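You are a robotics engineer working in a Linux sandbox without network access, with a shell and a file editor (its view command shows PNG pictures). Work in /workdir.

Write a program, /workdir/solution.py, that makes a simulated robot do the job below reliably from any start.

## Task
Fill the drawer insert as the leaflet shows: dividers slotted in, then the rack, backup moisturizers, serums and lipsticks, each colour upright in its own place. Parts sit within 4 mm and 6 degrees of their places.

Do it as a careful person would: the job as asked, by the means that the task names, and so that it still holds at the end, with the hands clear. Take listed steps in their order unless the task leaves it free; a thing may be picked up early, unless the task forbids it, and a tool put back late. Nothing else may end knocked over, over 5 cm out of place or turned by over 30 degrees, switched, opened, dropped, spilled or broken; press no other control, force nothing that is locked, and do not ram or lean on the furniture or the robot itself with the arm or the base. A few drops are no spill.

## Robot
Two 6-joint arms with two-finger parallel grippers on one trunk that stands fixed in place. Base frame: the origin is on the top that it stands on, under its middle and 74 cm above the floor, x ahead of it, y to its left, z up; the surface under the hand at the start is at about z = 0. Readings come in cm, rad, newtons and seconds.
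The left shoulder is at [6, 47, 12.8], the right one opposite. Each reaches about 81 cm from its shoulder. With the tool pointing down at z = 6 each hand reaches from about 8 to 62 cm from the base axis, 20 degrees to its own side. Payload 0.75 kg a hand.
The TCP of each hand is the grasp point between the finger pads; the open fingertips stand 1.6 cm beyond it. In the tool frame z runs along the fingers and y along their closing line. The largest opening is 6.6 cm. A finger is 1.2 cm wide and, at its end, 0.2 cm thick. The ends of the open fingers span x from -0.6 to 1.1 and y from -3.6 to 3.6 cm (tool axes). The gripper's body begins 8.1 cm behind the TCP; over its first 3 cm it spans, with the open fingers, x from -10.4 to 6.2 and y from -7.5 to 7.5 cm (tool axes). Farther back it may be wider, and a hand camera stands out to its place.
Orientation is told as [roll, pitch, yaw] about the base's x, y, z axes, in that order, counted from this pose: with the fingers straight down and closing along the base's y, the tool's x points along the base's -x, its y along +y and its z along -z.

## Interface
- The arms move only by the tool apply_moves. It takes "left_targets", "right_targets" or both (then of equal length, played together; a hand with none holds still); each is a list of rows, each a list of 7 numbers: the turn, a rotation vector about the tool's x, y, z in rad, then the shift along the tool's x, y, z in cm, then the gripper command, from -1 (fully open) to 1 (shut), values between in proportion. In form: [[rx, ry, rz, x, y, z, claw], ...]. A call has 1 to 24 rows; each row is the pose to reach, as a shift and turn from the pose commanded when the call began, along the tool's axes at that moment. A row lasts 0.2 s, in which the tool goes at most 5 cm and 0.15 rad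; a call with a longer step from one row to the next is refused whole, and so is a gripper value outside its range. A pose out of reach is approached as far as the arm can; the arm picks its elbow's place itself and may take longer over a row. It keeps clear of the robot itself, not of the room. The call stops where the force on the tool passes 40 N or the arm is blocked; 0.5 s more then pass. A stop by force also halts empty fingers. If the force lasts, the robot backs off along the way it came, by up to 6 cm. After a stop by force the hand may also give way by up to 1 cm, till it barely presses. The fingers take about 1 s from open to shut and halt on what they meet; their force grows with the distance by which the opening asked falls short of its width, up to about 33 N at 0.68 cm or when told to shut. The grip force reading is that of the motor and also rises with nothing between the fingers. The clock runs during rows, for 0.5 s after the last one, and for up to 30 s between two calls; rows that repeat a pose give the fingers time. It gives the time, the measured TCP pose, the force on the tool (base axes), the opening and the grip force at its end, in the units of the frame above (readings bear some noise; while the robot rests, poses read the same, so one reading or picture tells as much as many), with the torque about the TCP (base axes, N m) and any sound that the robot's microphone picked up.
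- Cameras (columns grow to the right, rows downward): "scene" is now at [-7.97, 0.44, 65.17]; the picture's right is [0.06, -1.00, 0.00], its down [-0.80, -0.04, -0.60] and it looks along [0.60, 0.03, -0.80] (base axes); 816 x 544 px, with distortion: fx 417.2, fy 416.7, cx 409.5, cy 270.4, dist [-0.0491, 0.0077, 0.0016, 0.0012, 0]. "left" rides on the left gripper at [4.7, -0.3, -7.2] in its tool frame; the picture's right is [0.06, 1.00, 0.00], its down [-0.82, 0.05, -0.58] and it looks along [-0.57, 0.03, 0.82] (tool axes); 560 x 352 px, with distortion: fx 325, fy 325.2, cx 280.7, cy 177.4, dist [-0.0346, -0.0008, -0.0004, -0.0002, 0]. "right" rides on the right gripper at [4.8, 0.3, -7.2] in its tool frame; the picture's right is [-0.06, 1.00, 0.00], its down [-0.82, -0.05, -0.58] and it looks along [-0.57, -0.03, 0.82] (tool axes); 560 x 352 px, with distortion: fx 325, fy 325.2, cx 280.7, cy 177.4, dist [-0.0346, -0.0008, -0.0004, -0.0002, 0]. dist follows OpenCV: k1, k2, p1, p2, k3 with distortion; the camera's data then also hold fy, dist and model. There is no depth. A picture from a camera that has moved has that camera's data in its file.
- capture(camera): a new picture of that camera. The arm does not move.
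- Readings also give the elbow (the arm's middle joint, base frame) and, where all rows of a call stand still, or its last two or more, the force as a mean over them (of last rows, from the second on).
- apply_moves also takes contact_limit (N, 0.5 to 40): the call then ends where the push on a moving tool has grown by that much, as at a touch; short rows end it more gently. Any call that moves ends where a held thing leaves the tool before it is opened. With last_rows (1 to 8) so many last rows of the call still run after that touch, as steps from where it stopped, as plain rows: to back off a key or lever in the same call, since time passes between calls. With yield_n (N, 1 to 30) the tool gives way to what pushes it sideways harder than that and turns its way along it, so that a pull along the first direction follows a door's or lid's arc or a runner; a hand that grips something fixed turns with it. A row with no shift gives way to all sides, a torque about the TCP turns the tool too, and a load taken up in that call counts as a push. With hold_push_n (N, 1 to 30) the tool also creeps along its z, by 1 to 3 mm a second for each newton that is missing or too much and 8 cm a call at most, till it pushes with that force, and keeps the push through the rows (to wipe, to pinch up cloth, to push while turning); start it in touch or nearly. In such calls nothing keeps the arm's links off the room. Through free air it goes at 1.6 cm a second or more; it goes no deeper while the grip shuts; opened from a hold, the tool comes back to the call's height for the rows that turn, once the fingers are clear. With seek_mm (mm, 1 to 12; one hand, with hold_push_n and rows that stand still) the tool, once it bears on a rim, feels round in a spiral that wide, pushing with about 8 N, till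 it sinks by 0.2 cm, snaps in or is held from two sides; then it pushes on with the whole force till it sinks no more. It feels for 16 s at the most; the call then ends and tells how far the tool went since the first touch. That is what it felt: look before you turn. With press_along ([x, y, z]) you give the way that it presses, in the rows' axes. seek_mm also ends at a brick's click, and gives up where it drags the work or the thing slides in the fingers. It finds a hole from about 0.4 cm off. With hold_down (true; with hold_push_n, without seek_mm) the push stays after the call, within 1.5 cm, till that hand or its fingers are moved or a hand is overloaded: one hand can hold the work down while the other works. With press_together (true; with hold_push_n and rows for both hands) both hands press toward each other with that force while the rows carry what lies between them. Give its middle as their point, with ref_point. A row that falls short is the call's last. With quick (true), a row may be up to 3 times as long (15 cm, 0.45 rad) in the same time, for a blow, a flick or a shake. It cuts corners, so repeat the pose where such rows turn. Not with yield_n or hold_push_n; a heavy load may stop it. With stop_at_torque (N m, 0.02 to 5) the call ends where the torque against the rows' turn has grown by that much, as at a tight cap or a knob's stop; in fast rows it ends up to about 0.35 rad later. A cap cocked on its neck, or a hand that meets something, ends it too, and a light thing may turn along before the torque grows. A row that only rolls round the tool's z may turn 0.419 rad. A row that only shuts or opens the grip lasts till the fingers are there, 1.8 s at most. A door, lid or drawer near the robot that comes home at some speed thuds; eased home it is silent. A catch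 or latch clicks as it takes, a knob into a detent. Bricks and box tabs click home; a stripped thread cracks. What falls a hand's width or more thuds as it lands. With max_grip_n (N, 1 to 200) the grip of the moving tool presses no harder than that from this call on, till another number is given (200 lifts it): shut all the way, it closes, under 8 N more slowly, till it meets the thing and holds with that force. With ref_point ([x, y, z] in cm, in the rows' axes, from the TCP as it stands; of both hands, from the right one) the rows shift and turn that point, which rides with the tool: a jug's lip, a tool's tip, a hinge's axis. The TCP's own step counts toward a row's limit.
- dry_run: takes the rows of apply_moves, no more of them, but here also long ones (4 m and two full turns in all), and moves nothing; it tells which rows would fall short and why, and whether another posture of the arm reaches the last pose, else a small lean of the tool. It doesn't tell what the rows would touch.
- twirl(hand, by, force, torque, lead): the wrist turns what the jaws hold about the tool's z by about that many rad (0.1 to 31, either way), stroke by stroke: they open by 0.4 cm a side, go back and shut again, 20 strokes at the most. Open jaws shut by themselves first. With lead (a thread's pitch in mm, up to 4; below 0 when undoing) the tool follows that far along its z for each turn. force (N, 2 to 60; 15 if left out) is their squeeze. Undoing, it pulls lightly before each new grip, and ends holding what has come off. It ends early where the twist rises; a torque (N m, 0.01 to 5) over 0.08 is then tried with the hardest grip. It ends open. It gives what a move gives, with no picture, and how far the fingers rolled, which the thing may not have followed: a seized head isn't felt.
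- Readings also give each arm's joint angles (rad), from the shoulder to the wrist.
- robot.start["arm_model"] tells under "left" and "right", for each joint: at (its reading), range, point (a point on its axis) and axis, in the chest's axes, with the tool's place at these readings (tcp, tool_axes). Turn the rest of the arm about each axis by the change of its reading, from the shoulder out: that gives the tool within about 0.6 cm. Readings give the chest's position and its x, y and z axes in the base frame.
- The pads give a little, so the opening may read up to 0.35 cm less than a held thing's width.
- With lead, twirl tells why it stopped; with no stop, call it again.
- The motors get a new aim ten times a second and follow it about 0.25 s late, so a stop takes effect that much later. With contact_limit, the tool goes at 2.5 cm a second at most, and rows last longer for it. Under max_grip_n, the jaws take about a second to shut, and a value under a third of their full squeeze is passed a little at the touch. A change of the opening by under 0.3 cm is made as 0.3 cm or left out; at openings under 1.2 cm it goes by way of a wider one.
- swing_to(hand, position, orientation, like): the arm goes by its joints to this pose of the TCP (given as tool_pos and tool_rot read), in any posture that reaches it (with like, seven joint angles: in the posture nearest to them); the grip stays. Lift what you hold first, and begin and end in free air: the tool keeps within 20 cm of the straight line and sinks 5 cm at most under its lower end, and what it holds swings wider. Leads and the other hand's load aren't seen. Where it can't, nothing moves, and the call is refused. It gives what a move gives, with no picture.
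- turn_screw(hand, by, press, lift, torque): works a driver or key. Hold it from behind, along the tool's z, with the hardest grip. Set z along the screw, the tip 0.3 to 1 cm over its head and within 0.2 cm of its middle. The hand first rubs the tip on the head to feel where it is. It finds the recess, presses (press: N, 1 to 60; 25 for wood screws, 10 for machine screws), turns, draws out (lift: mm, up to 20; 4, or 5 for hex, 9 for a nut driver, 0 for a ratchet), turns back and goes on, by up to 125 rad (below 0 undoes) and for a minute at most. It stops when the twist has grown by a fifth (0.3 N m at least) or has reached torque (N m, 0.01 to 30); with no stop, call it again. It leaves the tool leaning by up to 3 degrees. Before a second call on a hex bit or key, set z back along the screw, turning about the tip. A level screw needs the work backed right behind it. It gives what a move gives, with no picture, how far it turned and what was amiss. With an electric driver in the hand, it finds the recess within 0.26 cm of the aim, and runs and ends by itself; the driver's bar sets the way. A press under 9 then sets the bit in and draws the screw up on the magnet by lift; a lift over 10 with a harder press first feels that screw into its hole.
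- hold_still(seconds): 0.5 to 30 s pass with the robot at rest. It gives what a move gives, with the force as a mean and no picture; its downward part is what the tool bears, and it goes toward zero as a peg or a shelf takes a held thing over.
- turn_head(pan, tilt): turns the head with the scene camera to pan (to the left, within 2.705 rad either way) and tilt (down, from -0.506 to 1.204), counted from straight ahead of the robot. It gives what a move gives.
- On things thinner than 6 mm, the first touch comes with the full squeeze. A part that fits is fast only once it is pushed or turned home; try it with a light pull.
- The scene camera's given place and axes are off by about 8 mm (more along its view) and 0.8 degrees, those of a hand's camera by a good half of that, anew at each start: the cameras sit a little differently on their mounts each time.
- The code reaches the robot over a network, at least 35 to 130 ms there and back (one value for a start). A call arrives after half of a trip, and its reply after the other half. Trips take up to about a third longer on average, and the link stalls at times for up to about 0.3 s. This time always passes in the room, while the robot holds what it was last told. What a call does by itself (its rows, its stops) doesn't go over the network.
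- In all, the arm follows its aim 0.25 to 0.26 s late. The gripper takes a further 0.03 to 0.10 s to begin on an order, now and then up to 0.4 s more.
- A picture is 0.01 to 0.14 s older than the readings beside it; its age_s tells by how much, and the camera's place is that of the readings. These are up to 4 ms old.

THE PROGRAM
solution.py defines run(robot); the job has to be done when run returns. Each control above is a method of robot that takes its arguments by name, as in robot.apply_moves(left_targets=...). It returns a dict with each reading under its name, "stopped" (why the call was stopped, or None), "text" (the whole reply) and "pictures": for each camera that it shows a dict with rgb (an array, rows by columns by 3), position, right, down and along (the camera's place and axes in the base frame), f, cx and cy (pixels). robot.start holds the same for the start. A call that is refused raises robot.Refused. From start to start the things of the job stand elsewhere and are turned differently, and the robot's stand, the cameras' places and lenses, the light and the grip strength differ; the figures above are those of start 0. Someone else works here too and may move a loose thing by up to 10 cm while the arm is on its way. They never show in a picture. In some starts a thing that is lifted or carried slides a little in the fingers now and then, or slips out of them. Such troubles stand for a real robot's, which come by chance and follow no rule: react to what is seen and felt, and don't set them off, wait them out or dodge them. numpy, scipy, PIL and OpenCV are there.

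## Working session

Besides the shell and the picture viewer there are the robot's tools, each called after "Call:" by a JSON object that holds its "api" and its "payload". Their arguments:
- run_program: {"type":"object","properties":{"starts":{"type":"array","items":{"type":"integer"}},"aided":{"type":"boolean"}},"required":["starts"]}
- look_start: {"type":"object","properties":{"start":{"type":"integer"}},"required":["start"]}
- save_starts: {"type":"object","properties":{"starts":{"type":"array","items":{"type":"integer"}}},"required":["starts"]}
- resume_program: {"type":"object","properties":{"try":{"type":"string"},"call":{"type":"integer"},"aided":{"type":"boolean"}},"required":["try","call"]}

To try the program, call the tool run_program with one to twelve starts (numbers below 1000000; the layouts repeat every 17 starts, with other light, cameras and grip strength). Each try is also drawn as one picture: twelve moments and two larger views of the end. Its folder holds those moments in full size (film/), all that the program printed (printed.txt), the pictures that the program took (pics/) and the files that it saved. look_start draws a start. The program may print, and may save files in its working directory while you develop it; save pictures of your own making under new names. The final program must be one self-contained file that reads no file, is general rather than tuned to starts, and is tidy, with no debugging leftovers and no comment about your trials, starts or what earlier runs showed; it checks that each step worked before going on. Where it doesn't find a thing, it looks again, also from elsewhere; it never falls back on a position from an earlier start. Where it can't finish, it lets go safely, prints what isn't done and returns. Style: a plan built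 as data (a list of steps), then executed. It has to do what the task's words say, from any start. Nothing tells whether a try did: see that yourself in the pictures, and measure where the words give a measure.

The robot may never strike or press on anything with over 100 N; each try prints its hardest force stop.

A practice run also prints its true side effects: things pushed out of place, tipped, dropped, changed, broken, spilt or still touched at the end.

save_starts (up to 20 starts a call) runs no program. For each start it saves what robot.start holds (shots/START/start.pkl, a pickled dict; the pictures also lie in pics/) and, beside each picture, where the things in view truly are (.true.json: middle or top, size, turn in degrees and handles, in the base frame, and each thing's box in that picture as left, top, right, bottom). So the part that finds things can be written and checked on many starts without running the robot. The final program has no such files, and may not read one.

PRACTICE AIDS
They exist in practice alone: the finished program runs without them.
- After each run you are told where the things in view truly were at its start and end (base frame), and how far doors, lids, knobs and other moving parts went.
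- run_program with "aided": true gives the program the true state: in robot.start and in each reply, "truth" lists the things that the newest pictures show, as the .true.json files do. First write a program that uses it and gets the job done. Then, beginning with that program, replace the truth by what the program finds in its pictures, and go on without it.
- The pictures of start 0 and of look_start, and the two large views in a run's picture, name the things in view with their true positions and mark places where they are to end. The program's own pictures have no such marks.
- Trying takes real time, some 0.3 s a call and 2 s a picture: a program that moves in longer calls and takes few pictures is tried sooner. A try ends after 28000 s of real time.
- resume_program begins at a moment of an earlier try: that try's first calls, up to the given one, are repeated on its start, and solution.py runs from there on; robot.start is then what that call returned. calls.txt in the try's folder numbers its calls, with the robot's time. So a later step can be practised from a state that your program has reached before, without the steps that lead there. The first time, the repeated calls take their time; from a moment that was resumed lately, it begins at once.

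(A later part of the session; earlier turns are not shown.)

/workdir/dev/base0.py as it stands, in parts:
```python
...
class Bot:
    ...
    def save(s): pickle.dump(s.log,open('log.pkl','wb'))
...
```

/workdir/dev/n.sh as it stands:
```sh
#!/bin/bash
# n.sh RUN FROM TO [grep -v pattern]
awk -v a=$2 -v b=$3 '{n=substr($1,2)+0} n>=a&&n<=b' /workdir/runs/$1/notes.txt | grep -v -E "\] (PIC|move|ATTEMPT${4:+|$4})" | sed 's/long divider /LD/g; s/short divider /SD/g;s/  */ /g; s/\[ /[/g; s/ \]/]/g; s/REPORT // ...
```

Call:
{"api": "run_program", "payload": {"starts": [86,71,72,74,77,80], "aided": true}}

```text
start 86: the program ran to its end; ended at 2193 s after 1555 calls; force stops 0; side effects: none; picture: runs/025_start86/film.png
truly, at the start (base frame, cm): drawer insert middle [39.7, 5.4, 2.8], turned -90.0 degrees; long divider middle [25.2, 5.4, 2.3], turned -90.0 degrees; long divider middle [21.8, 5.4, 2.3], turned -90.0 degrees; short divider middle [43.6, -14.1, 2.3], turned 0.0 degrees; short divider middle [43.6, -17.6, 2.3], turned 0.0 degrees; short divider middle [43.6, -21.1, 2.3], turned 0.0 degrees; backup moisturizer middle [37.9, 27.6, 3.3], turned -117.0 degrees; backup moisturizer middle [36.6, 46.6, 3.3], turned 123.0 degrees; backup moisturizer middle [37.7, 36.8, 3.3], turned -81.0 degrees; backup moisturizer middle [47.1, 27.4, 3.3], turned -63.0 degrees; face serum middle [24.1, 34.6, 5.4], turned -1.0 degrees; face serum middle [29.5, 25.4, 5.4], turned -83.0 degrees; face serum middle [46.4, 47.0, 5.4], turned -145.0 degrees; face serum middle [11.0, 23.6, 4.5], turned 17.0 degrees; lipstick rack middle [36.9, -34.4, 3.0], turned 0.0 degrees; lipstick middle [15.2, 9.5, 3.7], turned 80.0 degrees
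truly, at the end (base frame, cm): drawer insert middle [39.9, 5.5, 2.8], turned -90.0 degrees; long divider middle [42.7, 5.5, 3.2], turned -90.0 degrees; long divider middle [36.7, 5.5, 3.2], turned -90.0 degrees; short divider middle [42.6, 12.6, 3.2], turned 0.0 degrees; short divider middle [42.5, -1.6, 3.2], turned 0.0 degrees; short divider middle [42.5, 5.5, 3.2], turned 0.0 degrees; backup moisturizer middle [46.0, 16.3, 4.2], turned -131.0 degrees; backup moisturizer middle [46.0, 9.1, 4.2], turned -31.0 degrees; backup moisturizer middle [46.0, 1.9, 4.2], turned -101.0 degrees; backup moisturizer middle [46.2, -5.2, 4.2], turned -107.0 degrees; face serum middle [39.8, 16.0, 6.3], turned 31.0 degrees; face serum middle [39.8, 8.9, 6.3], turned -43.0 degrees; face serum middle [39.6, 2.0, 6.3], turned 173.0 degrees; face serum middle [39.7, -5.3, 6.3], turned 70.0 degrees; lipstick rack middle [33.0, 5.4, 3.9], turned 90.0 degrees; lipstick middle [33.1, 15.8, 6.9], turned 146.0 degrees
missing []
blue jar: the blue jar is no longer in the fingers
teal serum: the teal serum is no longer in the fingers
yellow serum: the yellow serum is no longer in the fingers
red lipstick: the red lipstick is no longer in the fingers
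The insert is filled.

start 71: the program ran to its end; ended at 3821 s after 2874 calls; force stops 0; side effects: none; picture: runs/025_start71/film.png
truly, at the start (base frame, cm): drawer insert middle [39.7, 5.4, 2.8], turned -90.0 degrees; long divider middle [25.2, 5.4, 2.3], turned -90.0 degrees; long divider middle [21.8, 5.4, 2.3], turned -90.0 degrees; short divider middle [43.6, -14.1, 2.3], turned 0.0 degrees; short divider middle [43.6, -17.6, 2.3], turned 0.0 degrees; short divider middle [43.6, -21.1, 2.3], turned 0.0 degrees; backup moisturizer middle [23.6, 47.8, 3.3], turned 9.0 degrees; backup moisturizer middle [37.7, 30.5, 3.3], turned 9.0 degrees; backup moisturizer middle [42.1, 47.6, 3.3], turned -87.0 degrees; backup moisturizer middle [41.1, 38.0, 3.3], turned -92.0 degrees; face serum middle [13.5, 26.3, 1.8], turned -91.0 degrees; face serum middle [44.3, 25.8, 5.4], turned 167.0 degrees; face serum middle [31.6, 44.8, 5.4], turned -118.0 degrees; face serum middle [15.7, 18.8, 4.5], turned 167.0 degrees; lipstick rack middle [28.6, -36.0, 3.0], turned -6.0 degrees; lipstick middle [25.5, -21.5, 4.6], turned -10.0 degrees
truly, at the end (base frame, cm): drawer insert middle [39.8, 5.4, 2.8], turned -90.0 degrees; long divider middle [42.6, 5.4, 3.2], turned -90.0 degrees; long divider middle [36.6, 5.5, 3.2], turned -90.0 degrees; short divider middle [42.5, 12.5, 3.2], turned 0.0 degrees; short divider middle [42.5, -1.6, 3.2], turned 0.0 degrees; short divider middle [42.5, 5.4, 3.2], turned 0.0 degrees; backup moisturizer middle [46.0, 16.1, 4.2], turned 26.0 degrees; backup moisturizer middle [46.1, 9.1, 4.2], turned -10.0 degrees; backup moisturizer middle [60.4, -9.8, 2.7], turned -71.0 degrees; backup moisturizer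 middle [46.0, -5.2, 4.2], turned -92.0 degrees; face serum middle [39.6, 16.1, 6.3], turned 29.0 degrees; face serum middle [39.7, 8.9, 6.3], turned -146.0 degrees; face serum middle [39.5, 1.9, 6.3], turned -67.0 degrees; face serum middle [39.8, -5.3, 6.3], turned -160.0 degrees; lipstick rack middle [32.8, 5.5, 3.9], turned 90.0 degrees; lipstick middle [32.8, 15.9, 6.9], turned 33.0 degrees
missing []
rack: the rack is no longer in the fingers
pink jar: the pink jar is no longer in the fingers
pink jar: neither hand can get at the pink jar
pink jar: neither hand can get at the pink jar
pink jar: neither hand can get at the pink jar
pink jar: neither hand can get at the pink jar
pink jar: neither hand can get at the pink jar
pink jar: neither hand can get at the pink jar
pink jar: neither hand can get at the pink jar
pink jar: neither hand can get at the pink jar
pink jar: neither hand can get at the pink jar
pink jar: neither hand can get at the pink jar
pink jar: neither hand can get at the pink jar
yellow serum: the yellow serum is no longer in the fingers
pink lipstick: no pink lipstick is to be seen
pink lipstick: no pink lipstick is to be seen
pink lipstick: no pink lipstick is to be seen
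pink lipstick: no pink lipstick is to be seen
pink lipstick: no pink lipstick is to be seen
pink lipstick: no pink lipstick is to be seen
pink lipstick: no pink lipstick is to be seen
pink lipstick: no pink lipstick is to be seen
pink lipstick: no pink lipstick is to be seen
pink lipstick: no pink lipstick is to be seen
pink lipstick: no pink lipstick is to be seen
pink lipstick: no pink lipstick is to be seen
purple lipstick: the purple lipstick is no longer in the fingers
pink jar: neither hand can get at the pink jar
pink jar: neither hand can get at the pink jar
pink jar: neither hand can get at the pink jar
pink jar: neither hand can get at the pink jar
pink jar: neither hand can get at the pink jar
pink jar: neither hand can get at the pink jar
pink jar: neither hand can get at the pink jar
pink jar: neither hand can get at the pink jar
pink jar: neither hand can get at the pink jar
pink jar: neither hand can get at the pink jar
pink jar: neither hand can get at the pink jar
pink jar: neither hand can get at the pink jar
pink lipstick: no pink lipstick is to be seen
pink lipstick: no pink lipstick is to be seen
pink lipstick: no pink lipstick is to be seen
pink lipstick: no pink lipstick is to be seen
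pink lipstick: no pink lipstick is to be seen
pink lipstick: no pink lipstick is to be seen
pink lipstick: no pink lipstick is to be seen
pink lipstick: no pink lipstick is to be seen
pink lipstick: no pink lipstick is to be seen
pink lipstick: no pink lipstick is to be seen
pink lipstick: no pink lipstick is to be seen
pink lipstick: no pink lipstick is to be seen
Not done: pink jar, pink lipstick

start 72: the program ran to its end; ended at 3309 s after 2199 calls; force stops 0; side effects: none; picture: runs/025_start72/film.png
truly, at the start (base frame, cm): drawer insert middle [39.7, 0.4, 2.8], turned -90.0 degrees; long divider middle [25.2, 0.4, 2.3], turned -90.0 degrees; long divider middle [21.8, 0.4, 2.3], turned -90.0 degrees; short divider middle [43.6, -19.1, 2.3], turned 0.0 degrees; short divider middle [43.6, -22.6, 2.3], turned 0.0 degrees; short divider middle [43.6, -26.1, 2.3], turned 0.0 degrees; backup moisturizer middle [37.9, 22.6, 3.3], turned -117.0 degrees; backup moisturizer middle [28.6, 43.3, 3.3], turned -29.0 degrees; backup moisturizer middle [42.2, 43.6, 3.3], turned -145.0 degrees; backup moisturizer middle [47.1, 22.4, 3.3], turned -63.0 degrees; face serum middle [24.2, 36.2, 5.4], turned -77.0 degrees; face serum middle [29.3, 20.3, 5.4], turned 96.0 degrees; face serum middle [36.4, 31.9, 5.4], turned -48.0 degrees; face serum middle [23.2, 22.2, 5.4], turned 101.0 degrees; lipstick rack middle [36.9, -39.4, 3.0], turned 0.0 degrees; lipstick middle [16.8, -14.5, 3.7], turned -81.0 degrees
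truly, at the end (base frame, cm): drawer insert middle [40.1, 0.4, 2.8], turned -90.0 degrees; long divider middle [42.9, 0.5, 3.2], turned -90.0 degrees; long divider middle [37.0, 0.5, 3.2], turned -90.0 degrees; short divider middle [42.8, 7.6, 3.2], turned 0.0 degrees; short divider middle [42.8, 0.5, 3.2], turned 0.0 degrees; short divider middle [42.9, -6.6, 3.2], turned 0.0 degrees; backup moisturizer middle [46.3, 11.0, 4.2], turned -134.0 degrees; backup moisturizer middle [46.3, 3.9, 4.2], turned -113.0 degrees; backup moisturizer middle [46.2, -3.2, 4.2], turned 137.0 degrees; backup moisturizer middle [46.4, -10.2, 4.2], turned -125.0 degrees; face serum middle [40.0, 11.1, 6.3], turned -27.0 degrees; face serum middle [39.7, 4.1, 6.3], turned 116.0 degrees; face serum middle [39.9, -3.2, 6.3], turned -57.0 degrees; face serum middle [40.0, -10.2, 6.3], turned 54.0 degrees; lipstick rack middle [33.4, 0.5, 3.9], turned 91.0 degrees; lipstick middle [33.3, 10.9, 6.9], turned -50.0 degrees
missing []
pink jar: the pink jar is no longer in the fingers
pink jar: the pink jar is no longer in the fingers
brown serum: the brown serum is no longer in the fingers
orange lipstick: the orange lipstick is no longer in the fingers
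Not done: black lipstick

start 74: the program ran to its end; ended at 1066 s after 612 calls; force stops 0; side effects: none; picture: runs/025_start74/film.png
truly, at the start (base frame, cm): drawer insert middle [39.7, 5.4, 2.8], turned -90.0 degrees; long divider middle [25.2, 5.4, 2.3], turned -90.0 degrees; long divider middle [21.8, 5.4, 2.3], turned -90.0 degrees; short divider middle [43.6, -14.1, 2.3], turned 0.0 degrees; short divider middle [43.6, -17.6, 2.3], turned 0.0 degrees; short divider middle [43.6, -21.1, 2.3], turned 0.0 degrees; backup moisturizer middle [37.9, 27.6, 3.3], turned -117.0 degrees; backup moisturizer middle [45.1, 43.7, 3.3], turned -16.0 degrees; backup moisturizer middle [33.1, 39.6, 3.3], turned 112.0 degrees; backup moisturizer middle [45.1, 32.0, 3.3], turned 110.0 degrees; face serum middle [12.3, 27.1, 1.8], turned 87.0 degrees; face serum middle [29.5, 25.4, 5.4], turned -83.0 degrees; face serum middle [38.4, 48.4, 5.4], turned -79.0 degrees; face serum middle [25.0, 37.2, 5.4], turned 148.0 degrees; lipstick rack middle [36.9, -34.4, 3.0], turned 0.0 degrees; lipstick middle [19.7, -11.7, 4.6], turned 93.0 degrees
truly, at the end (base frame, cm): drawer insert middle [39.8, 5.5, 2.8], turned -90.0 degrees; long divider middle [36.6, 5.4, 3.2], turned -90.0 degrees; long divider middle [42.6, 5.5, 3.2], turned -90.0 degrees; short divider middle [42.5, 12.6, 3.2], turned 1.0 degrees; short divider middle [42.5, -1.6, 3.2], turned 1.0 degrees; short divider middle [42.5, 5.5, 3.2], turned 1.0 degrees; backup moisturizer middle [37.9, 27.6, 3.3], turned -117.0 degrees; backup moisturizer middle [45.1, 43.7, 3.3], turned -16.0 degrees; backup moisturizer middle [33.1, 39.6, 3.3], turned 112.0 degrees; backup moisturizer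 middle [45.1, 32.0, 3.3], turned 110.0 degrees; face serum middle [12.3, 27.1, 1.8], turned 87.0 degrees; face serum middle [29.5, 25.4, 5.4], turned -83.0 degrees; face serum middle [38.4, 48.4, 5.4], turned -79.0 degrees; face serum middle [25.0, 37.2, 5.4], turned 148.0 degrees; lipstick rack middle [33.0, 5.4, 5.2], turned -90.0 degrees; lipstick middle [19.7, -11.7, 4.6], turned 93.0 degrees
missing []
rack: the rack is no longer in the fingers
rack: the rack does not go in
rack: the rack is no longer in the fingers
rack: the rack is no longer in the fingers
rack: neither hand can get at the rack
rack: neither hand can get at the rack
rack: neither hand can get at the rack
rack: neither hand can get at the rack
rack: neither hand can get at the rack
rack: neither hand can get at the rack
rack: neither hand can get at the rack
rack: neither hand can get at the rack
Not done: rack, green jar, pink jar, blue jar, white jar, teal serum, yellow serum, black serum, brown serum, red lipstick, pink lipstick, orange lipstick, purple lipstick, black lipstick

start 77: the program ran to its end; ended at 2190 s after 1816 calls; force stops 0; side effects: none; picture: runs/025_start77/film.png
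truly, at the start (base frame, cm): drawer insert middle [39.7, 5.4, 2.8], turned -90.0 degrees; long divider middle [25.2, 5.4, 2.3], turned -90.0 degrees; long divider middle [21.8, 5.4, 2.3], turned -90.0 degrees; short divider middle [43.6, -14.1, 2.3], turned 0.0 degrees; short divider middle [43.6, -17.6, 2.3], turned 0.0 degrees; short divider middle [43.6, -21.1, 2.3], turned 0.0 degrees; backup moisturizer middle [37.9, 27.6, 3.3], turned -117.0 degrees; backup moisturizer middle [44.9, 40.1, 3.3], turned 79.0 degrees; backup moisturizer middle [45.3, 49.3, 3.3], turned -112.0 degrees; backup moisturizer middle [47.1, 27.4, 3.3], turned -63.0 degrees; face serum middle [21.5, 26.8, 5.4], turned 91.0 degrees; face serum middle [29.1, 26.6, 5.4], turned -102.0 degrees; face serum middle [37.2, 46.6, 5.4], turned -115.0 degrees; face serum middle [26.9, 43.7, 5.4], turned -11.0 degrees; lipstick rack middle [35.9, -38.0, 3.0], turned -166.0 degrees; lipstick middle [15.6, -7.6, 3.7], turned -6.0 degrees
truly, at the end (base frame, cm): drawer insert middle [40.0, 5.4, 2.8], turned -90.0 degrees; long divider middle [36.8, 5.4, 3.2], turned -90.0 degrees; long divider middle [42.8, 5.4, 3.2], turned -90.0 degrees; short divider middle [42.7, 12.5, 3.2], turned 0.0 degrees; short divider middle [42.7, -1.7, 3.2], turned 0.0 degrees; short divider middle [42.7, 5.4, 3.2], turned 0.0 degrees; backup moisturizer middle [46.1, 16.1, 4.2], turned -132.0 degrees; backup moisturizer middle [43.9, 23.2, 3.6], turned 90.0 degrees; backup moisturizer middle [46.2, 1.9, 4.2], turned 149.0 degrees; backup moisturizer middle [46.1, -5.3, 4.2], turned -88.0 degrees; face serum middle [39.9, 16.0, 6.3], turned 135.0 degrees; face serum middle [39.9, 8.8, 6.3], turned -113.0 degrees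; face serum middle [39.9, 1.9, 6.3], turned -160.0 degrees; face serum middle [39.7, -5.4, 6.3], turned -37.0 degrees; lipstick rack middle [33.2, 5.5, 3.9], turned -90.0 degrees; lipstick middle [33.1, 15.9, 6.9], turned 40.0 degrees
ve the insert
blue jar: neither hand can move the insert
blue jar: neither hand can move the insert
blue jar: neither hand can move the insert
blue jar: neither hand can move the insert
blue jar: neither hand can move the insert
blue jar: neither hand can move the insert
blue jar: neither hand can move the insert
blue jar: neither hand can move the insert
blue jar: neither hand can move the insert
brown serum: not in sight where it was: blue jar
pink lipstick: the pink lipstick is no longer in the fingers
pink lipstick: neither hand can get at the pink lipstick
pink lipstick: neither hand can get at the pink lipstick
pink lipstick: neither hand can get at the pink lipstick
pink lipstick: neither hand can get at the pink lipstick
pink lipstick: neither hand can get at the pink lipstick
pink lipstick: neither hand can get at the pink lipstick
pink lipstick: neither hand can get at the pink lipstick
pink lipstick: neither hand can get at the pink lipstick
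pink lipstick: neither hand can get at the pink lipstick
pink lipstick: neither hand can get at the pink lipstick
pink lipstick: neither hand can get at the pink lipstick
purple lipstick: the purple lipstick is no longer in the fingers
black lipstick: the black lipstick is no longer in the fingers
blue jar: neither hand can move the insert
blue jar: neither hand can move the insert
blue jar: neither hand can move the insert
blue jar: neither hand can move the insert
blue jar: neither hand can move the insert
blue jar: neither hand can move the insert
blue jar: neither hand can move the insert
blue jar: neither hand can move the insert
blue jar: neither hand can move the insert
blue jar: neither hand can move the insert
blue jar: neither hand can move the insert
blue jar: neither hand can move the insert
pink lipstick: neither hand can get at the pink lipstick
pink lipstick: neither hand can get at the pink lipstick
pink lipstick: neither hand can get at the pink lipstick
pink lipstick: neither hand can get at the pink lipstick
pink lipstick: neither hand can get at the pink lipstick
pink lipstick: neither hand can get at the pink lipstick
pink lipstick: neither hand can get at the pink lipstick
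pink lipstick: neither hand can get at the pink lipstick
pink lipstick: neither hand can get at the pink lipstick
pink lipstick: neither hand can get at the pink lipstick
pink lipstick: neither hand can get at the pink lipstick
pink lipstick: neither hand can get at the pink lipstick
Not done: blue jar, pink lipstick

start 80: the program ran to its end; ended at 4116 s after 2574 calls; force stops 0; side effects: none; picture: runs/025_start80/film.png
truly, at the start (base frame, cm): drawer insert middle [39.2, 6.6, 2.8], turned -91.0 degrees; long divider middle [25.2, 5.4, 2.3], turned -90.0 degrees; long divider middle [21.8, 5.4, 2.3], turned -90.0 degrees; short divider middle [43.6, -14.1, 2.3], turned 0.0 degrees; short divider middle [43.6, -17.6, 2.3], turned 0.0 degrees; short divider middle [43.6, -21.1, 2.3], turned 0.0 degrees; backup moisturizer middle [35.4, 42.8, 3.3], turned -75.0 degrees; backup moisturizer middle [37.8, 30.0, 3.3], turned -80.0 degrees; backup moisturizer middle [24.5, 47.2, 3.3], turned 105.0 degrees; backup moisturizer middle [46.0, 47.3, 3.3], turned 152.0 degrees; face serum middle [10.7, 12.1, 4.5], turned -44.0 degrees; face serum middle [45.2, 25.9, 5.4], turned -19.0 degrees; face serum middle [38.4, 55.4, 1.8], turned 180.0 degrees; face serum middle [20.6, 31.8, 5.4], turned 15.0 degrees; lipstick rack middle [36.9, -34.4, 3.0], turned 0.0 degrees; lipstick middle [9.0, 4.4, 3.7], turned -133.0 degrees
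truly, at the end (base frame, cm): drawer insert middle [39.2, 6.6, 2.8], turned -91.0 degrees; long divider middle [36.1, 6.6, 3.2], turned -91.0 degrees; long divider middle [42.1, 6.5, 3.2], turned -91.0 degrees; short divider middle [42.1, 13.6, 3.2], turned -1.0 degrees; short divider middle [41.8, -0.6, 3.2], turned -1.0 degrees; short divider middle [41.9, 6.5, 3.2], turned -1.0 degrees; backup moisturizer middle [45.8, 17.0, 4.2], turned -125.0 degrees; backup moisturizer middle [45.6, 10.0, 4.2], turned -98.0 degrees; backup moisturizer middle [45.5, 2.8, 4.2], turned 141.0 degrees; backup moisturizer middle [53.2, 19.0, 3.3], turned 101.0 degrees; face serum middle [39.3, 17.2, 6.3], turned 36.0 degrees; face serum middle [39.0, 10.0, 6.3], turned 33.0 degrees; face serum middle [39.0, 3.3, 6.3], turned -154.0 degrees; face serum middle [38.8, -4.2, 6.3], turned 37.0 degrees; lipstick rack middle [32.3, 6.9, 3.9], turned 89.0 degrees; lipstick middle [32.5, 17.2, 6.9], turned -127.0 degrees
missing []
rack: the rack is no longer in the fingers
rack: the rack is no longer in the fingers
green jar: the green jar is no longer in the fingers
green jar: no green jar is to be seen
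green jar: no green jar is to be seen
green jar: no green jar is to be seen
green jar: no green jar is to be seen
green jar: no green jar is to be seen
green jar: no green jar is to be seen
green jar: no green jar is to be seen
green jar: no green jar is to be seen
green jar: no green jar is to be seen
green jar: no green jar is to be seen
green jar: no green jar is to be seen
yellow serum: the yellow serum is no longer in the fingers
green jar: no green jar is to be seen
green jar: no green jar is to be seen
green jar: no green jar is to be seen
green jar: no green jar is to be seen
green jar: no green jar is to be seen
green jar: no green jar is to be seen
green jar: no green jar is to be seen
green jar: no green jar is to be seen
green jar: no green jar is to be seen
green jar: no green jar is to be seen
green jar: no green jar is to be seen
green jar: no green jar is to be seen
Not done: green jar
```

```bash
cd /workdir && grep -h "HARNESS DROP" runs/025_*/notes.txt | cut -c1-100 | head -30; python3 - <<'EOF'
from PIL import Image
ims=[Image.open(f'/workdir/runs/025_start{n}/film.png').crop((20,600,620,1000)) for n in (71,72,74,77,80,86)]
o=Image.new('RGB',(1800,800))
for k,i in enumerate(ims): o.paste(i,(k%3*600,k//3*400))
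o.save('/workdir/v/a.png')
EOF
ls runs/025_start71/film | head -20
```

```text
[389] HARNESS DROP rack [ 34.675 -24.215  17.186]
[574] HARNESS DROP pink jar [50.441 11.206 17.469]
[1013] HARNESS DROP yellow serum [39.688 35.169 21.928]
[1997] HARNESS DROP purple lipstick [31.084 -5.73  20.029]
[444] HARNESS DROP pink jar [48.966  7.623 10.739]
[752] HARNESS DROP pink jar [48.724  7.943 11.517]
[1066] HARNESS DROP brown serum [29.998 28.93  12.984]
[1227] HARNESS DROP orange lipstick [32.637  0.806 14.657]
[375] HARNESS DROP rack [37.363 -2.306 18.02 ]
[544] HARNESS DROP rack [32.1    5.04  12.713]
[585] HARNESS DROP rack [33.354  5.38   9.551]
[571] HARNESS DROP blue jar [48.896 22.636 10.513]
[1152] HARNESS DROP pink lipstick [34.296  7.076 15.105]
[1358] HARNESS DROP purple lipstick [ 34.377 -23.454  16.223]
[1434] HARNESS DROP black lipstick [ 27.558 -25.076  15.696]
[377] HARNESS DROP rack [ 40.146 -12.774  20.881]
[423] HARNESS DROP rack [39.137 -8.165 15.321]
[574] HARNESS DROP green jar [53.324 19.352 17.015]
[1461] HARNESS DROP yellow serum [38.676 55.213  7.872]
[504] HARNESS DROP blue jar [47.127 26.325 10.086]
[1005] HARNESS DROP teal serum [12.685 21.261 12.896]
[1088] HARNESS DROP yellow serum [49.916 34.449 16.231]
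[1293] HARNESS DROP red lipstick [15.186  9.612 14.827]
00_0s.png
01_2170s.png
02_2702s.png
03_2828s.png
04_2893s.png
05_3145s.png
06_3318s.png
07_3414s.png
08_3518s.png
09_3589s.png
10_3721s.png
11_3821s.png
```

View /workdir/v/a.png

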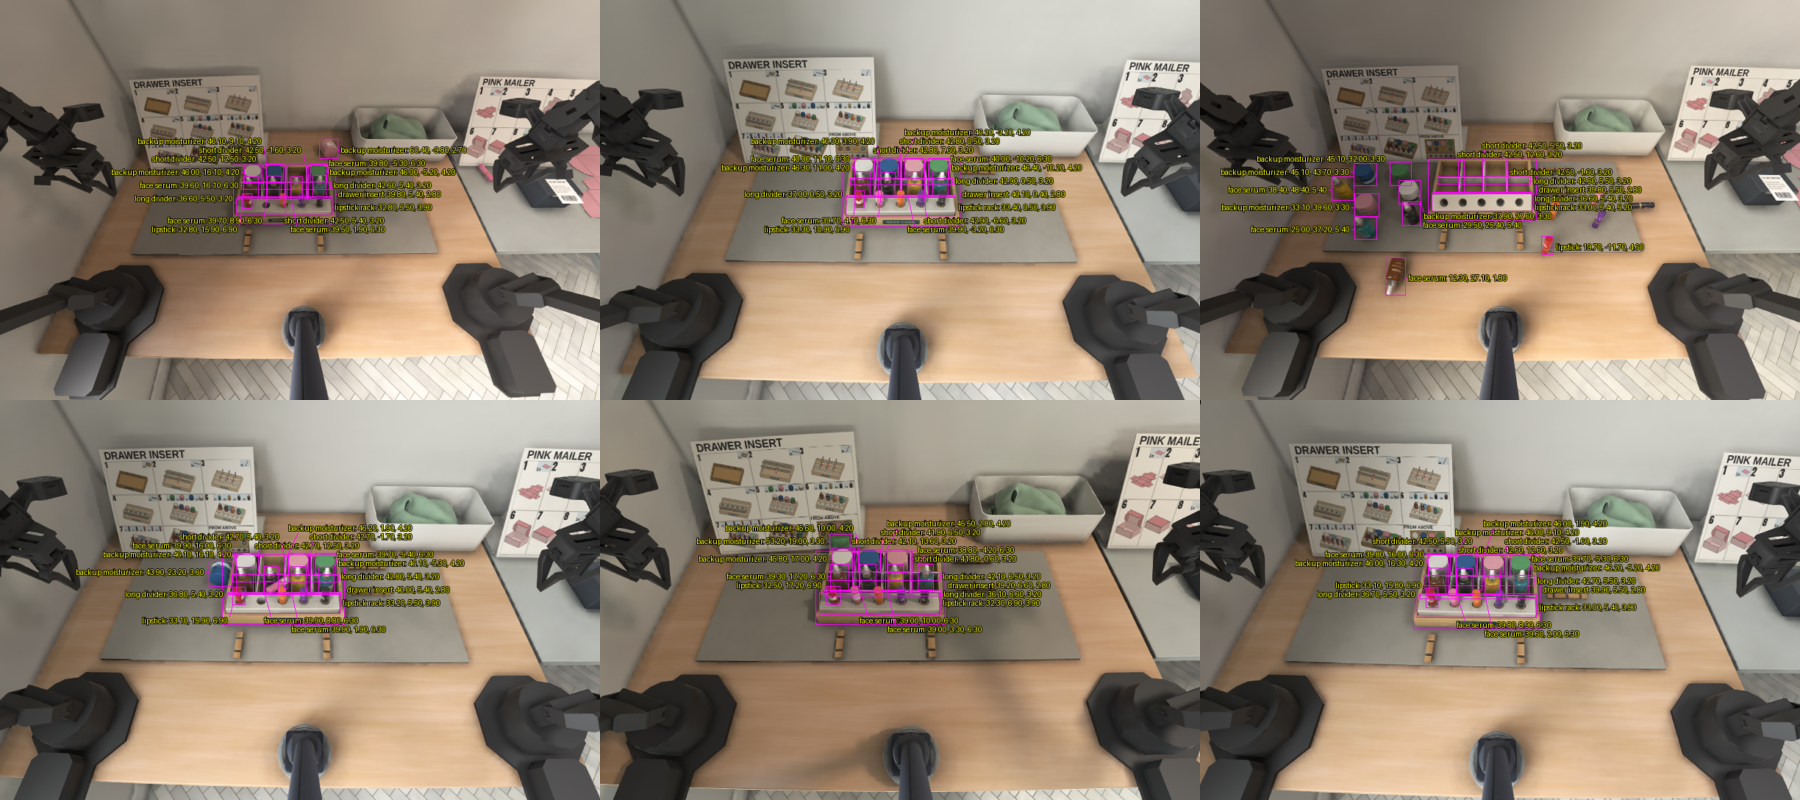

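```bash
cd /workdir && grep -n "inspect\|CHECKPOINT black lip\|left black lip\|CHECKPOINT end" runs/025_start72/notes.txt | grep -i "black lip\|end" | cut -c1-220; echo; grep "pink lipstick" runs/025_start71/notes.txt | grep -v "ATTEMPT\|TROUBLE\|CHECK" | head -20 | cut -c1-200
```

```text
2276:[1293] CHECKPOINT black lipstick cpu 575.482
2351:[1330] REPORT left black lipstick off seat [0.16 0.34 0.05] [-0.2 -0.5  0. ] sd [0.04 0.04 0.04]
2352:[1330] CHECKPOINT black lipstick cpu 603.909
2425:[1366] REPORT left black lipstick off seat [0.11 0.36 0.08] [-0.3 -0.2  0. ] sd [0.04 0.04 0.04]
2426:[1366] CHECKPOINT black lipstick cpu 637.075
2501:[1403] REPORT left black lipstick off seat [0.11 0.36 0.08] [-0.5 -0.5  0. ] sd [0.04 0.04 0.03]
2502:[1403] CHECKPOINT black lipstick cpu 668.021
2575:[1439] REPORT left black lipstick off seat [0.09 0.36 0.07] [-0.7 -0.3  0. ] sd [0.04 0.04 0.03]
2576:[1439] CHECKPOINT black lipstick cpu 698.659
2649:[1475] REPORT left black lipstick off seat [0.08 0.35 0.07] [-0.7 -0.3  0. ] sd [0.04 0.04 0.03]
2650:[1475] CHECKPOINT black lipstick cpu 733.076
2725:[1512] REPORT left black lipstick off seat [0.11 0.35 0.07] [-0.7 -0.4  0. ] sd [0.04 0.04 0.03]
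2726:[1512] CHECKPOINT black lipstick cpu 765.354
2799:[1548] REPORT left black lipstick off seat [0.09 0.36 0.06] [-0.7 -0.4  0. ] sd [0.04 0.04 0.03]
2800:[1548] CHECKPOINT black lipstick cpu 801.057
2873:[1584] REPORT left black lipstick off seat [0.08 0.36 0.07] [-0.8 -0.4  0. ] sd [0.04 0.04 0.03]
2874:[1584] CHECKPOINT black lipstick cpu 838.822
2947:[1620] REPORT left black lipstick off seat [0.1  0.36 0.07] [-0.7 -0.3  0. ] sd [0.04 0.04 0.03]
2948:[1620] CHECKPOINT black lipstick cpu 875.163
3053:[1671] REPORT left black lipstick off seat [0.1  0.34 0.05] [-0.9 -0.4  0. ] sd [0.04 0.04 0.03]
3054:[1671] CHECKPOINT black lipstick cpu 926.277
3129:[1708] REPORT left black lipstick off seat [0.09 0.35 0.06] [-0.9 -0.3  0. ] sd [0.04 0.04 0.03]
3130:[1708] CHECKPOINT black lipstick cpu 962.079
3203:[1744] REPORT left black lipstick off seat [0.1  0.35 0.07] [-0.8 -0.5  0. ] sd [0.04 0.04 0.03]
3251:[1752] CHECKPOINT black lipstick cpu 1012.306
3327:[1790] REPORT left black lipstick off seat [0.09 0.34 0.07] [-0.7 -0.4  0.1] sd [0.04 0.04 0.03]
3328:[1790] CHECKPOINT black lipstick cpu 1043.867
3403:[1827] REPORT left black lipstick off seat [0.09 0.36 0.07] [-0.6 -0.3  0. ] sd [0.04 0.04 0.03]
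3404:[1827] CHECKPOINT black lipstick cpu 1075.102
3477:[1863] REPORT left black lipstick off seat [0.11 0.35 0.05] [-0.7 -0.4  0. ] sd [0.04 0.04 0.03]
3478:[1863] CHECKPOINT black lipstick cpu 1107.096
3551:[1899] REPORT left black lipstick off seat [0.08 0.35 0.05] [-0.8 -0.2  0. ] sd [0.04 0.04 0.03]
3552:[1899] CHECKPOINT black lipstick cpu 1140.387
3625:[1935] REPORT left black lipstick off seat [0.13 0.35 0.05] [-0.7 -0.4  0.1] sd [0.04 0.04 0.03]
3626:[1935] CHECKPOINT black lipstick cpu 1172.226
3703:[1973] REPORT left black lipstick off seat [0.16 0.34 0.06] [-1.  -0.4  0.1] sd [0.04 0.04 0.03]
3704:[1973] CHECKPOINT black lipstick cpu 1201.133
3777:[2009] REPORT left black lipstick off seat [0.14 0.34 0.06] [-0.9 -0.3  0.1] sd [0.04 0.04 0.03]
3778:[2009] CHECKPOINT black lipstick cpu 1232.299
3853:[2046] REPORT left black lipstick off seat [0.1  0.34 0.06] [-0.9  0.   0. ] sd [0.04 0.04 0.03]
3854:[2046] CHECKPOINT black lipstick cpu 1263.277
3927:[2082] REPORT left black lipstick off seat [0.12 0.34 0.05] [-0.9 -0.2  0.1] sd [0.04 0.04 0.03]
3928:[2082] CHECKPOINT black lipstick cpu 1295.486
4001:[2118] REPORT left black lipstick off seat [0.08 0.38 0.05] [ 0. -0.  0.] sd [0.04 0.04 0.03]
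4002:[2118] CHECKPOINT black lipstick cpu 1328.248
4075:[2154] REPORT left black lipstick off seat [0.17 0.35 0.07] [-1.  -0.2  0. ] sd [0.04 0.04 0.03]
4076:[2154] CHECKPOINT black lipstick cpu 1361.794
4149:[2190] REPORT left black lipstick off seat [0.14 0.33 0.06] [-0.9 -0.1  0. ] sd [0.04 0.04 0.03]
4197:[2198] CHECKPOINT end cpu 1408.245

[57] SEARCH pink lipstick True [ 35.948 -24.261   4.616] tilt 0 sup 0.89 [63.]
[400] ASTRAY pink lipstick 0.088 35
[412] WATCH pink lipstick 0.03(48)/0.06(54) all 0.36 moved 2.669
[412] WATCH pink lipstick 0.16(34)/0.10(45) all 0.38 moved 3.131
[415] SEARCH pink lipstick False [ 36.059 -24.181   4.616] tilt 0 sup 0.00 [ 0.  0.  0.  0. -6.]
[443] SEARCH pink lipstick False [ 36.048 -24.173   4.615] tilt 0 sup 0.00 [ 0.  0.  0.  0. -6.]
[470] SEARCH pink lipstick False [ 36.048 -24.173   4.615] tilt 0 sup 0.00 [ 0.  0.  0.  0. -6.]
[1354] SEARCH pink lipstick False [ 36.037 -24.167   4.615] tilt 0 sup 0.00 [ 0.  0.  0.  0. -6.]
[1375] SEARCH pink lipstick False [ 36.037 -24.167   4.615] tilt 0 sup 0.00 [ 0.  0.  0.  0. -6.]
[1402] SEARCH pink lipstick False [ 36.037 -24.167   4.615] tilt 0 sup 0.00 [ 0.  0.  0.  0. -6.]
[1403] SEARCH pink lipstick False [ 36.037 -24.167   4.615] tilt 0 sup 0.00 [ 0.  0.  0.  0. -6.]
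[1424] SEARCH pink lipstick False [ 36.037 -24.167   4.615] tilt 0 sup 0.00 [ 0.  0.  0.  0. -6.]
[1451] SEARCH pink lipstick False [ 36.037 -24.167   4.615] tilt 0 sup 0.00 [ 0.  0.  0.  0. -6.]
[1452] SEARCH pink lipstick False [ 36.037 -24.167   4.615] tilt 0 sup 0.00 [ 0.  0.  0.  0. -6.]
[1473] SEARCH pink lipstick False [ 36.037 -24.167   4.615] tilt 0 sup 0.00 [ 0.  0.  0.  0. -6.]
[1500] SEARCH pink lipstick False [ 36.037 -24.167   4.615] tilt 0 sup 0.00 [ 0.  0.  0.  0. -6.]
[1501] SEARCH pink lipstick False [ 36.037 -24.167   4.615] tilt 0 sup 0.00 [ 0.  0.  0.  0.  0.  0.  0. -6. -6. -6.]
[1522] SEARCH pink lipstick False [ 36.037 -24.167   4.615] tilt 0 sup 0.00 [ 0.  0.  0.  0. -6.]
[1549] SEARCH pink lipstick False [ 36.037 -24.167   4.615] tilt 0 sup 0.00 [ 0.  0.  0.  0. -6.]
[1550] SEARCH pink lipstick False [ 36.037 -24.167   4.615] tilt 0 sup 0.00 [ 0.  0.  0.  0. -6.]
```

```bash
cd /workdir && dev/n.sh 025_start74 370 620 "DRY|WATCH|SETTLE|POST|SLIPS" | head -70
```

```text
[370] GRIPPED rack 4.64 [.05 .041 -.039 . -.001 -.001]
[373] lifted rack b-t [-.23 -.17 -.] true [36.9, -34.3, 7.5] .0 0 insert [39.8, 5.5, 2.8] -90.0
[375] HARNESS DROP rack [37.363 -2.306 18.02]
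[382] TROUBLE the rack is no longer in the fingers
[382] CHECKPOINT rack cpu 220.183
[386] ASTRAY rack .121 213
[394] SEARCH rack True [30.968 .912 6.712] tilt 1 sup .60 [288. 237. 235. 219. 183. 163. 158. 128. 119. 106. 106. 46.]
[401] MOVE rack 5.546 ('left', array([.54, . , 4.55]), array([33.025, 5.237, 1.833]))
[405] hover rack
[409] hover rack
[410] REACHED [.049 .124 -.142 .002 -.003 .006]
[411] GRIPPED rack 4.64 [-.018 .102 -.133 -.001 .005 .008]
[414] lifted rack
[420] above rack off [-.01 .09 4.04] [1.3 .8 .2]
[425] above rack off [-.02 -.04 3.44] [. .2 .]
[426] DOWN [.04 -.12 -.068 -.005 -.001 .003] [3.7 -6.4 5.4]
[429] down rack off [-.05 -.34 2.04] [-3.8 .3 .2]
[429] AGAIN
[433] down rack off [-.04 .08 3.89] [.2 .5 -.]
[439] above rack off [-.04 -.04 3.24] [-.2 .1 -.4]
[441] DOWN [-.024 -.264 .657 -.012 -.009 -.004] [. -.1 8.5]
[444] down rack off [-.04 -.29 2.76] [-1.1 -.1 -.1]
[444] AGAIN
[448] down rack off [-.09 .01 3.87] [.5 .2 -.3]
[455] above rack off [-.22 .02 3.21] [-.2 -.2 .1]
[458] DOWN [.091 -.109 .68 -.019 -.006 .002] [-7.7 13.3 4.1]
[461] down rack off [.02 -.12 2.78] [-1.2 -.1 .3]
[461] AGAIN
[465] down rack off [-.06 -.01 3.96] [.2 .3 -.2]
[469] above rack off [.1 -.03 3.35] [.1 -.1 .]
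[470] DOWN [.052 -.165 .757 -.017 -.005 .002] [1.5 -1.3 13.]
[473] down rack off [.18 -.23 2.85] [-.5 -.4 .2]
[473] AGAIN
[477] down rack off [-.22 .15 3.53] [.3 .4 -.2]
[481] above rack off [-.08 .14 3.24] [-.2 .1 .2]
[487] DOWN [.01 -.193 .097 -.012 -. .001] [-2.7 5.2 2.3]
[490] down rack off [-.08 -.26 2.22] [-3.2 .2 .1]
[490] AGAIN
[494] down rack off [.02 .11 4.07] [. .3 -.]
[498] above rack off [-.02 -.2 3.29] [-.2 .3 -.1]
[500] DOWN [.089 -.13 .29 -.009 -.003 .002] [-4.9 8.4 1.6]
[503] down rack off [.03 -.38 2.43] [-2.3 .2 -.]
[503] AGAIN
[507] down rack off [-.1 .11 3.96] [.5 .2 -.2]
[507] TROUBLE the rack does not go in
[507] CHECKPOINT rack cpu 296.827
[516] above rack off [.14 .21 1.37] [.3 -.4 -.4]
[518] DOWN [.194 .018 .275 -.002 -.002 -.002] [.7 -4.2 12.7]
[521] down rack off [.21 .04 .29] [-.1 -.1 -.1]
[527] left rack off [.21 .12 .09] [.1 -.2 .]
[528] MOVE rack 5.455 ('left', array([.54, . , 4.55]), array([33.082, 5.153, 1.876]))
[532] hover rack
[537] hover rack
[538] REACHED [.133 .018 .061 -.002 . .004]
[539] GRIPPED rack 4.64 [.133 .046 -.091 . -. .004]
[542] lifted rack
[544] HARNESS DROP rack [32.1 5.04 12.713]
[551] TROUBLE the rack is no longer in the fingers
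[551] CHECKPOINT rack cpu 302.532
[563] SEARCH rack True [32.347 .092 6.824] tilt 0 sup .72 [434. 293. 266. 248. 247. 149. 127.]
[570] MOVE rack 5.805 ('left', array([.367, . , 4.629]), array([33.11 , 5.182, 1.873]))
[574] hover rack b-t [.03 .06 .1] true [32.2, .3, 6.7] -91.0 0 insert [39.8, 5.5, 2.8] -90.0
[578] hover rack b-t [.03 .05 .1] true [32.2, .3, 6.7] -91.0 0 insert [39.8, 5.5, 2.8] -90.0
[579] REACHED [.111 -.076 -.077 .006 .003 .002]
[580] GRIPPED rack 4.64 [.124 -.057 -.287 .005 .003 .005]
[583] lifted rack b-t [.09 .03 .] true [32.2, .4, 10.5] -92.0 1 insert [39.8, 5.5, 2.8] -90.0
[585] HARNESS DROP rack [33.354 5.38 9.551]
[592] TROUBLE the rack is no longer in the fingers
[592] CHECKPOINT rack cpu 322.324
[604] SEARCH rack True [33.278 5.134 5.158] tilt 127 sup .82 [349. 221. 218. 182. 158. 95. 79. 73. 37. -44. -44. -45. -68.]
```

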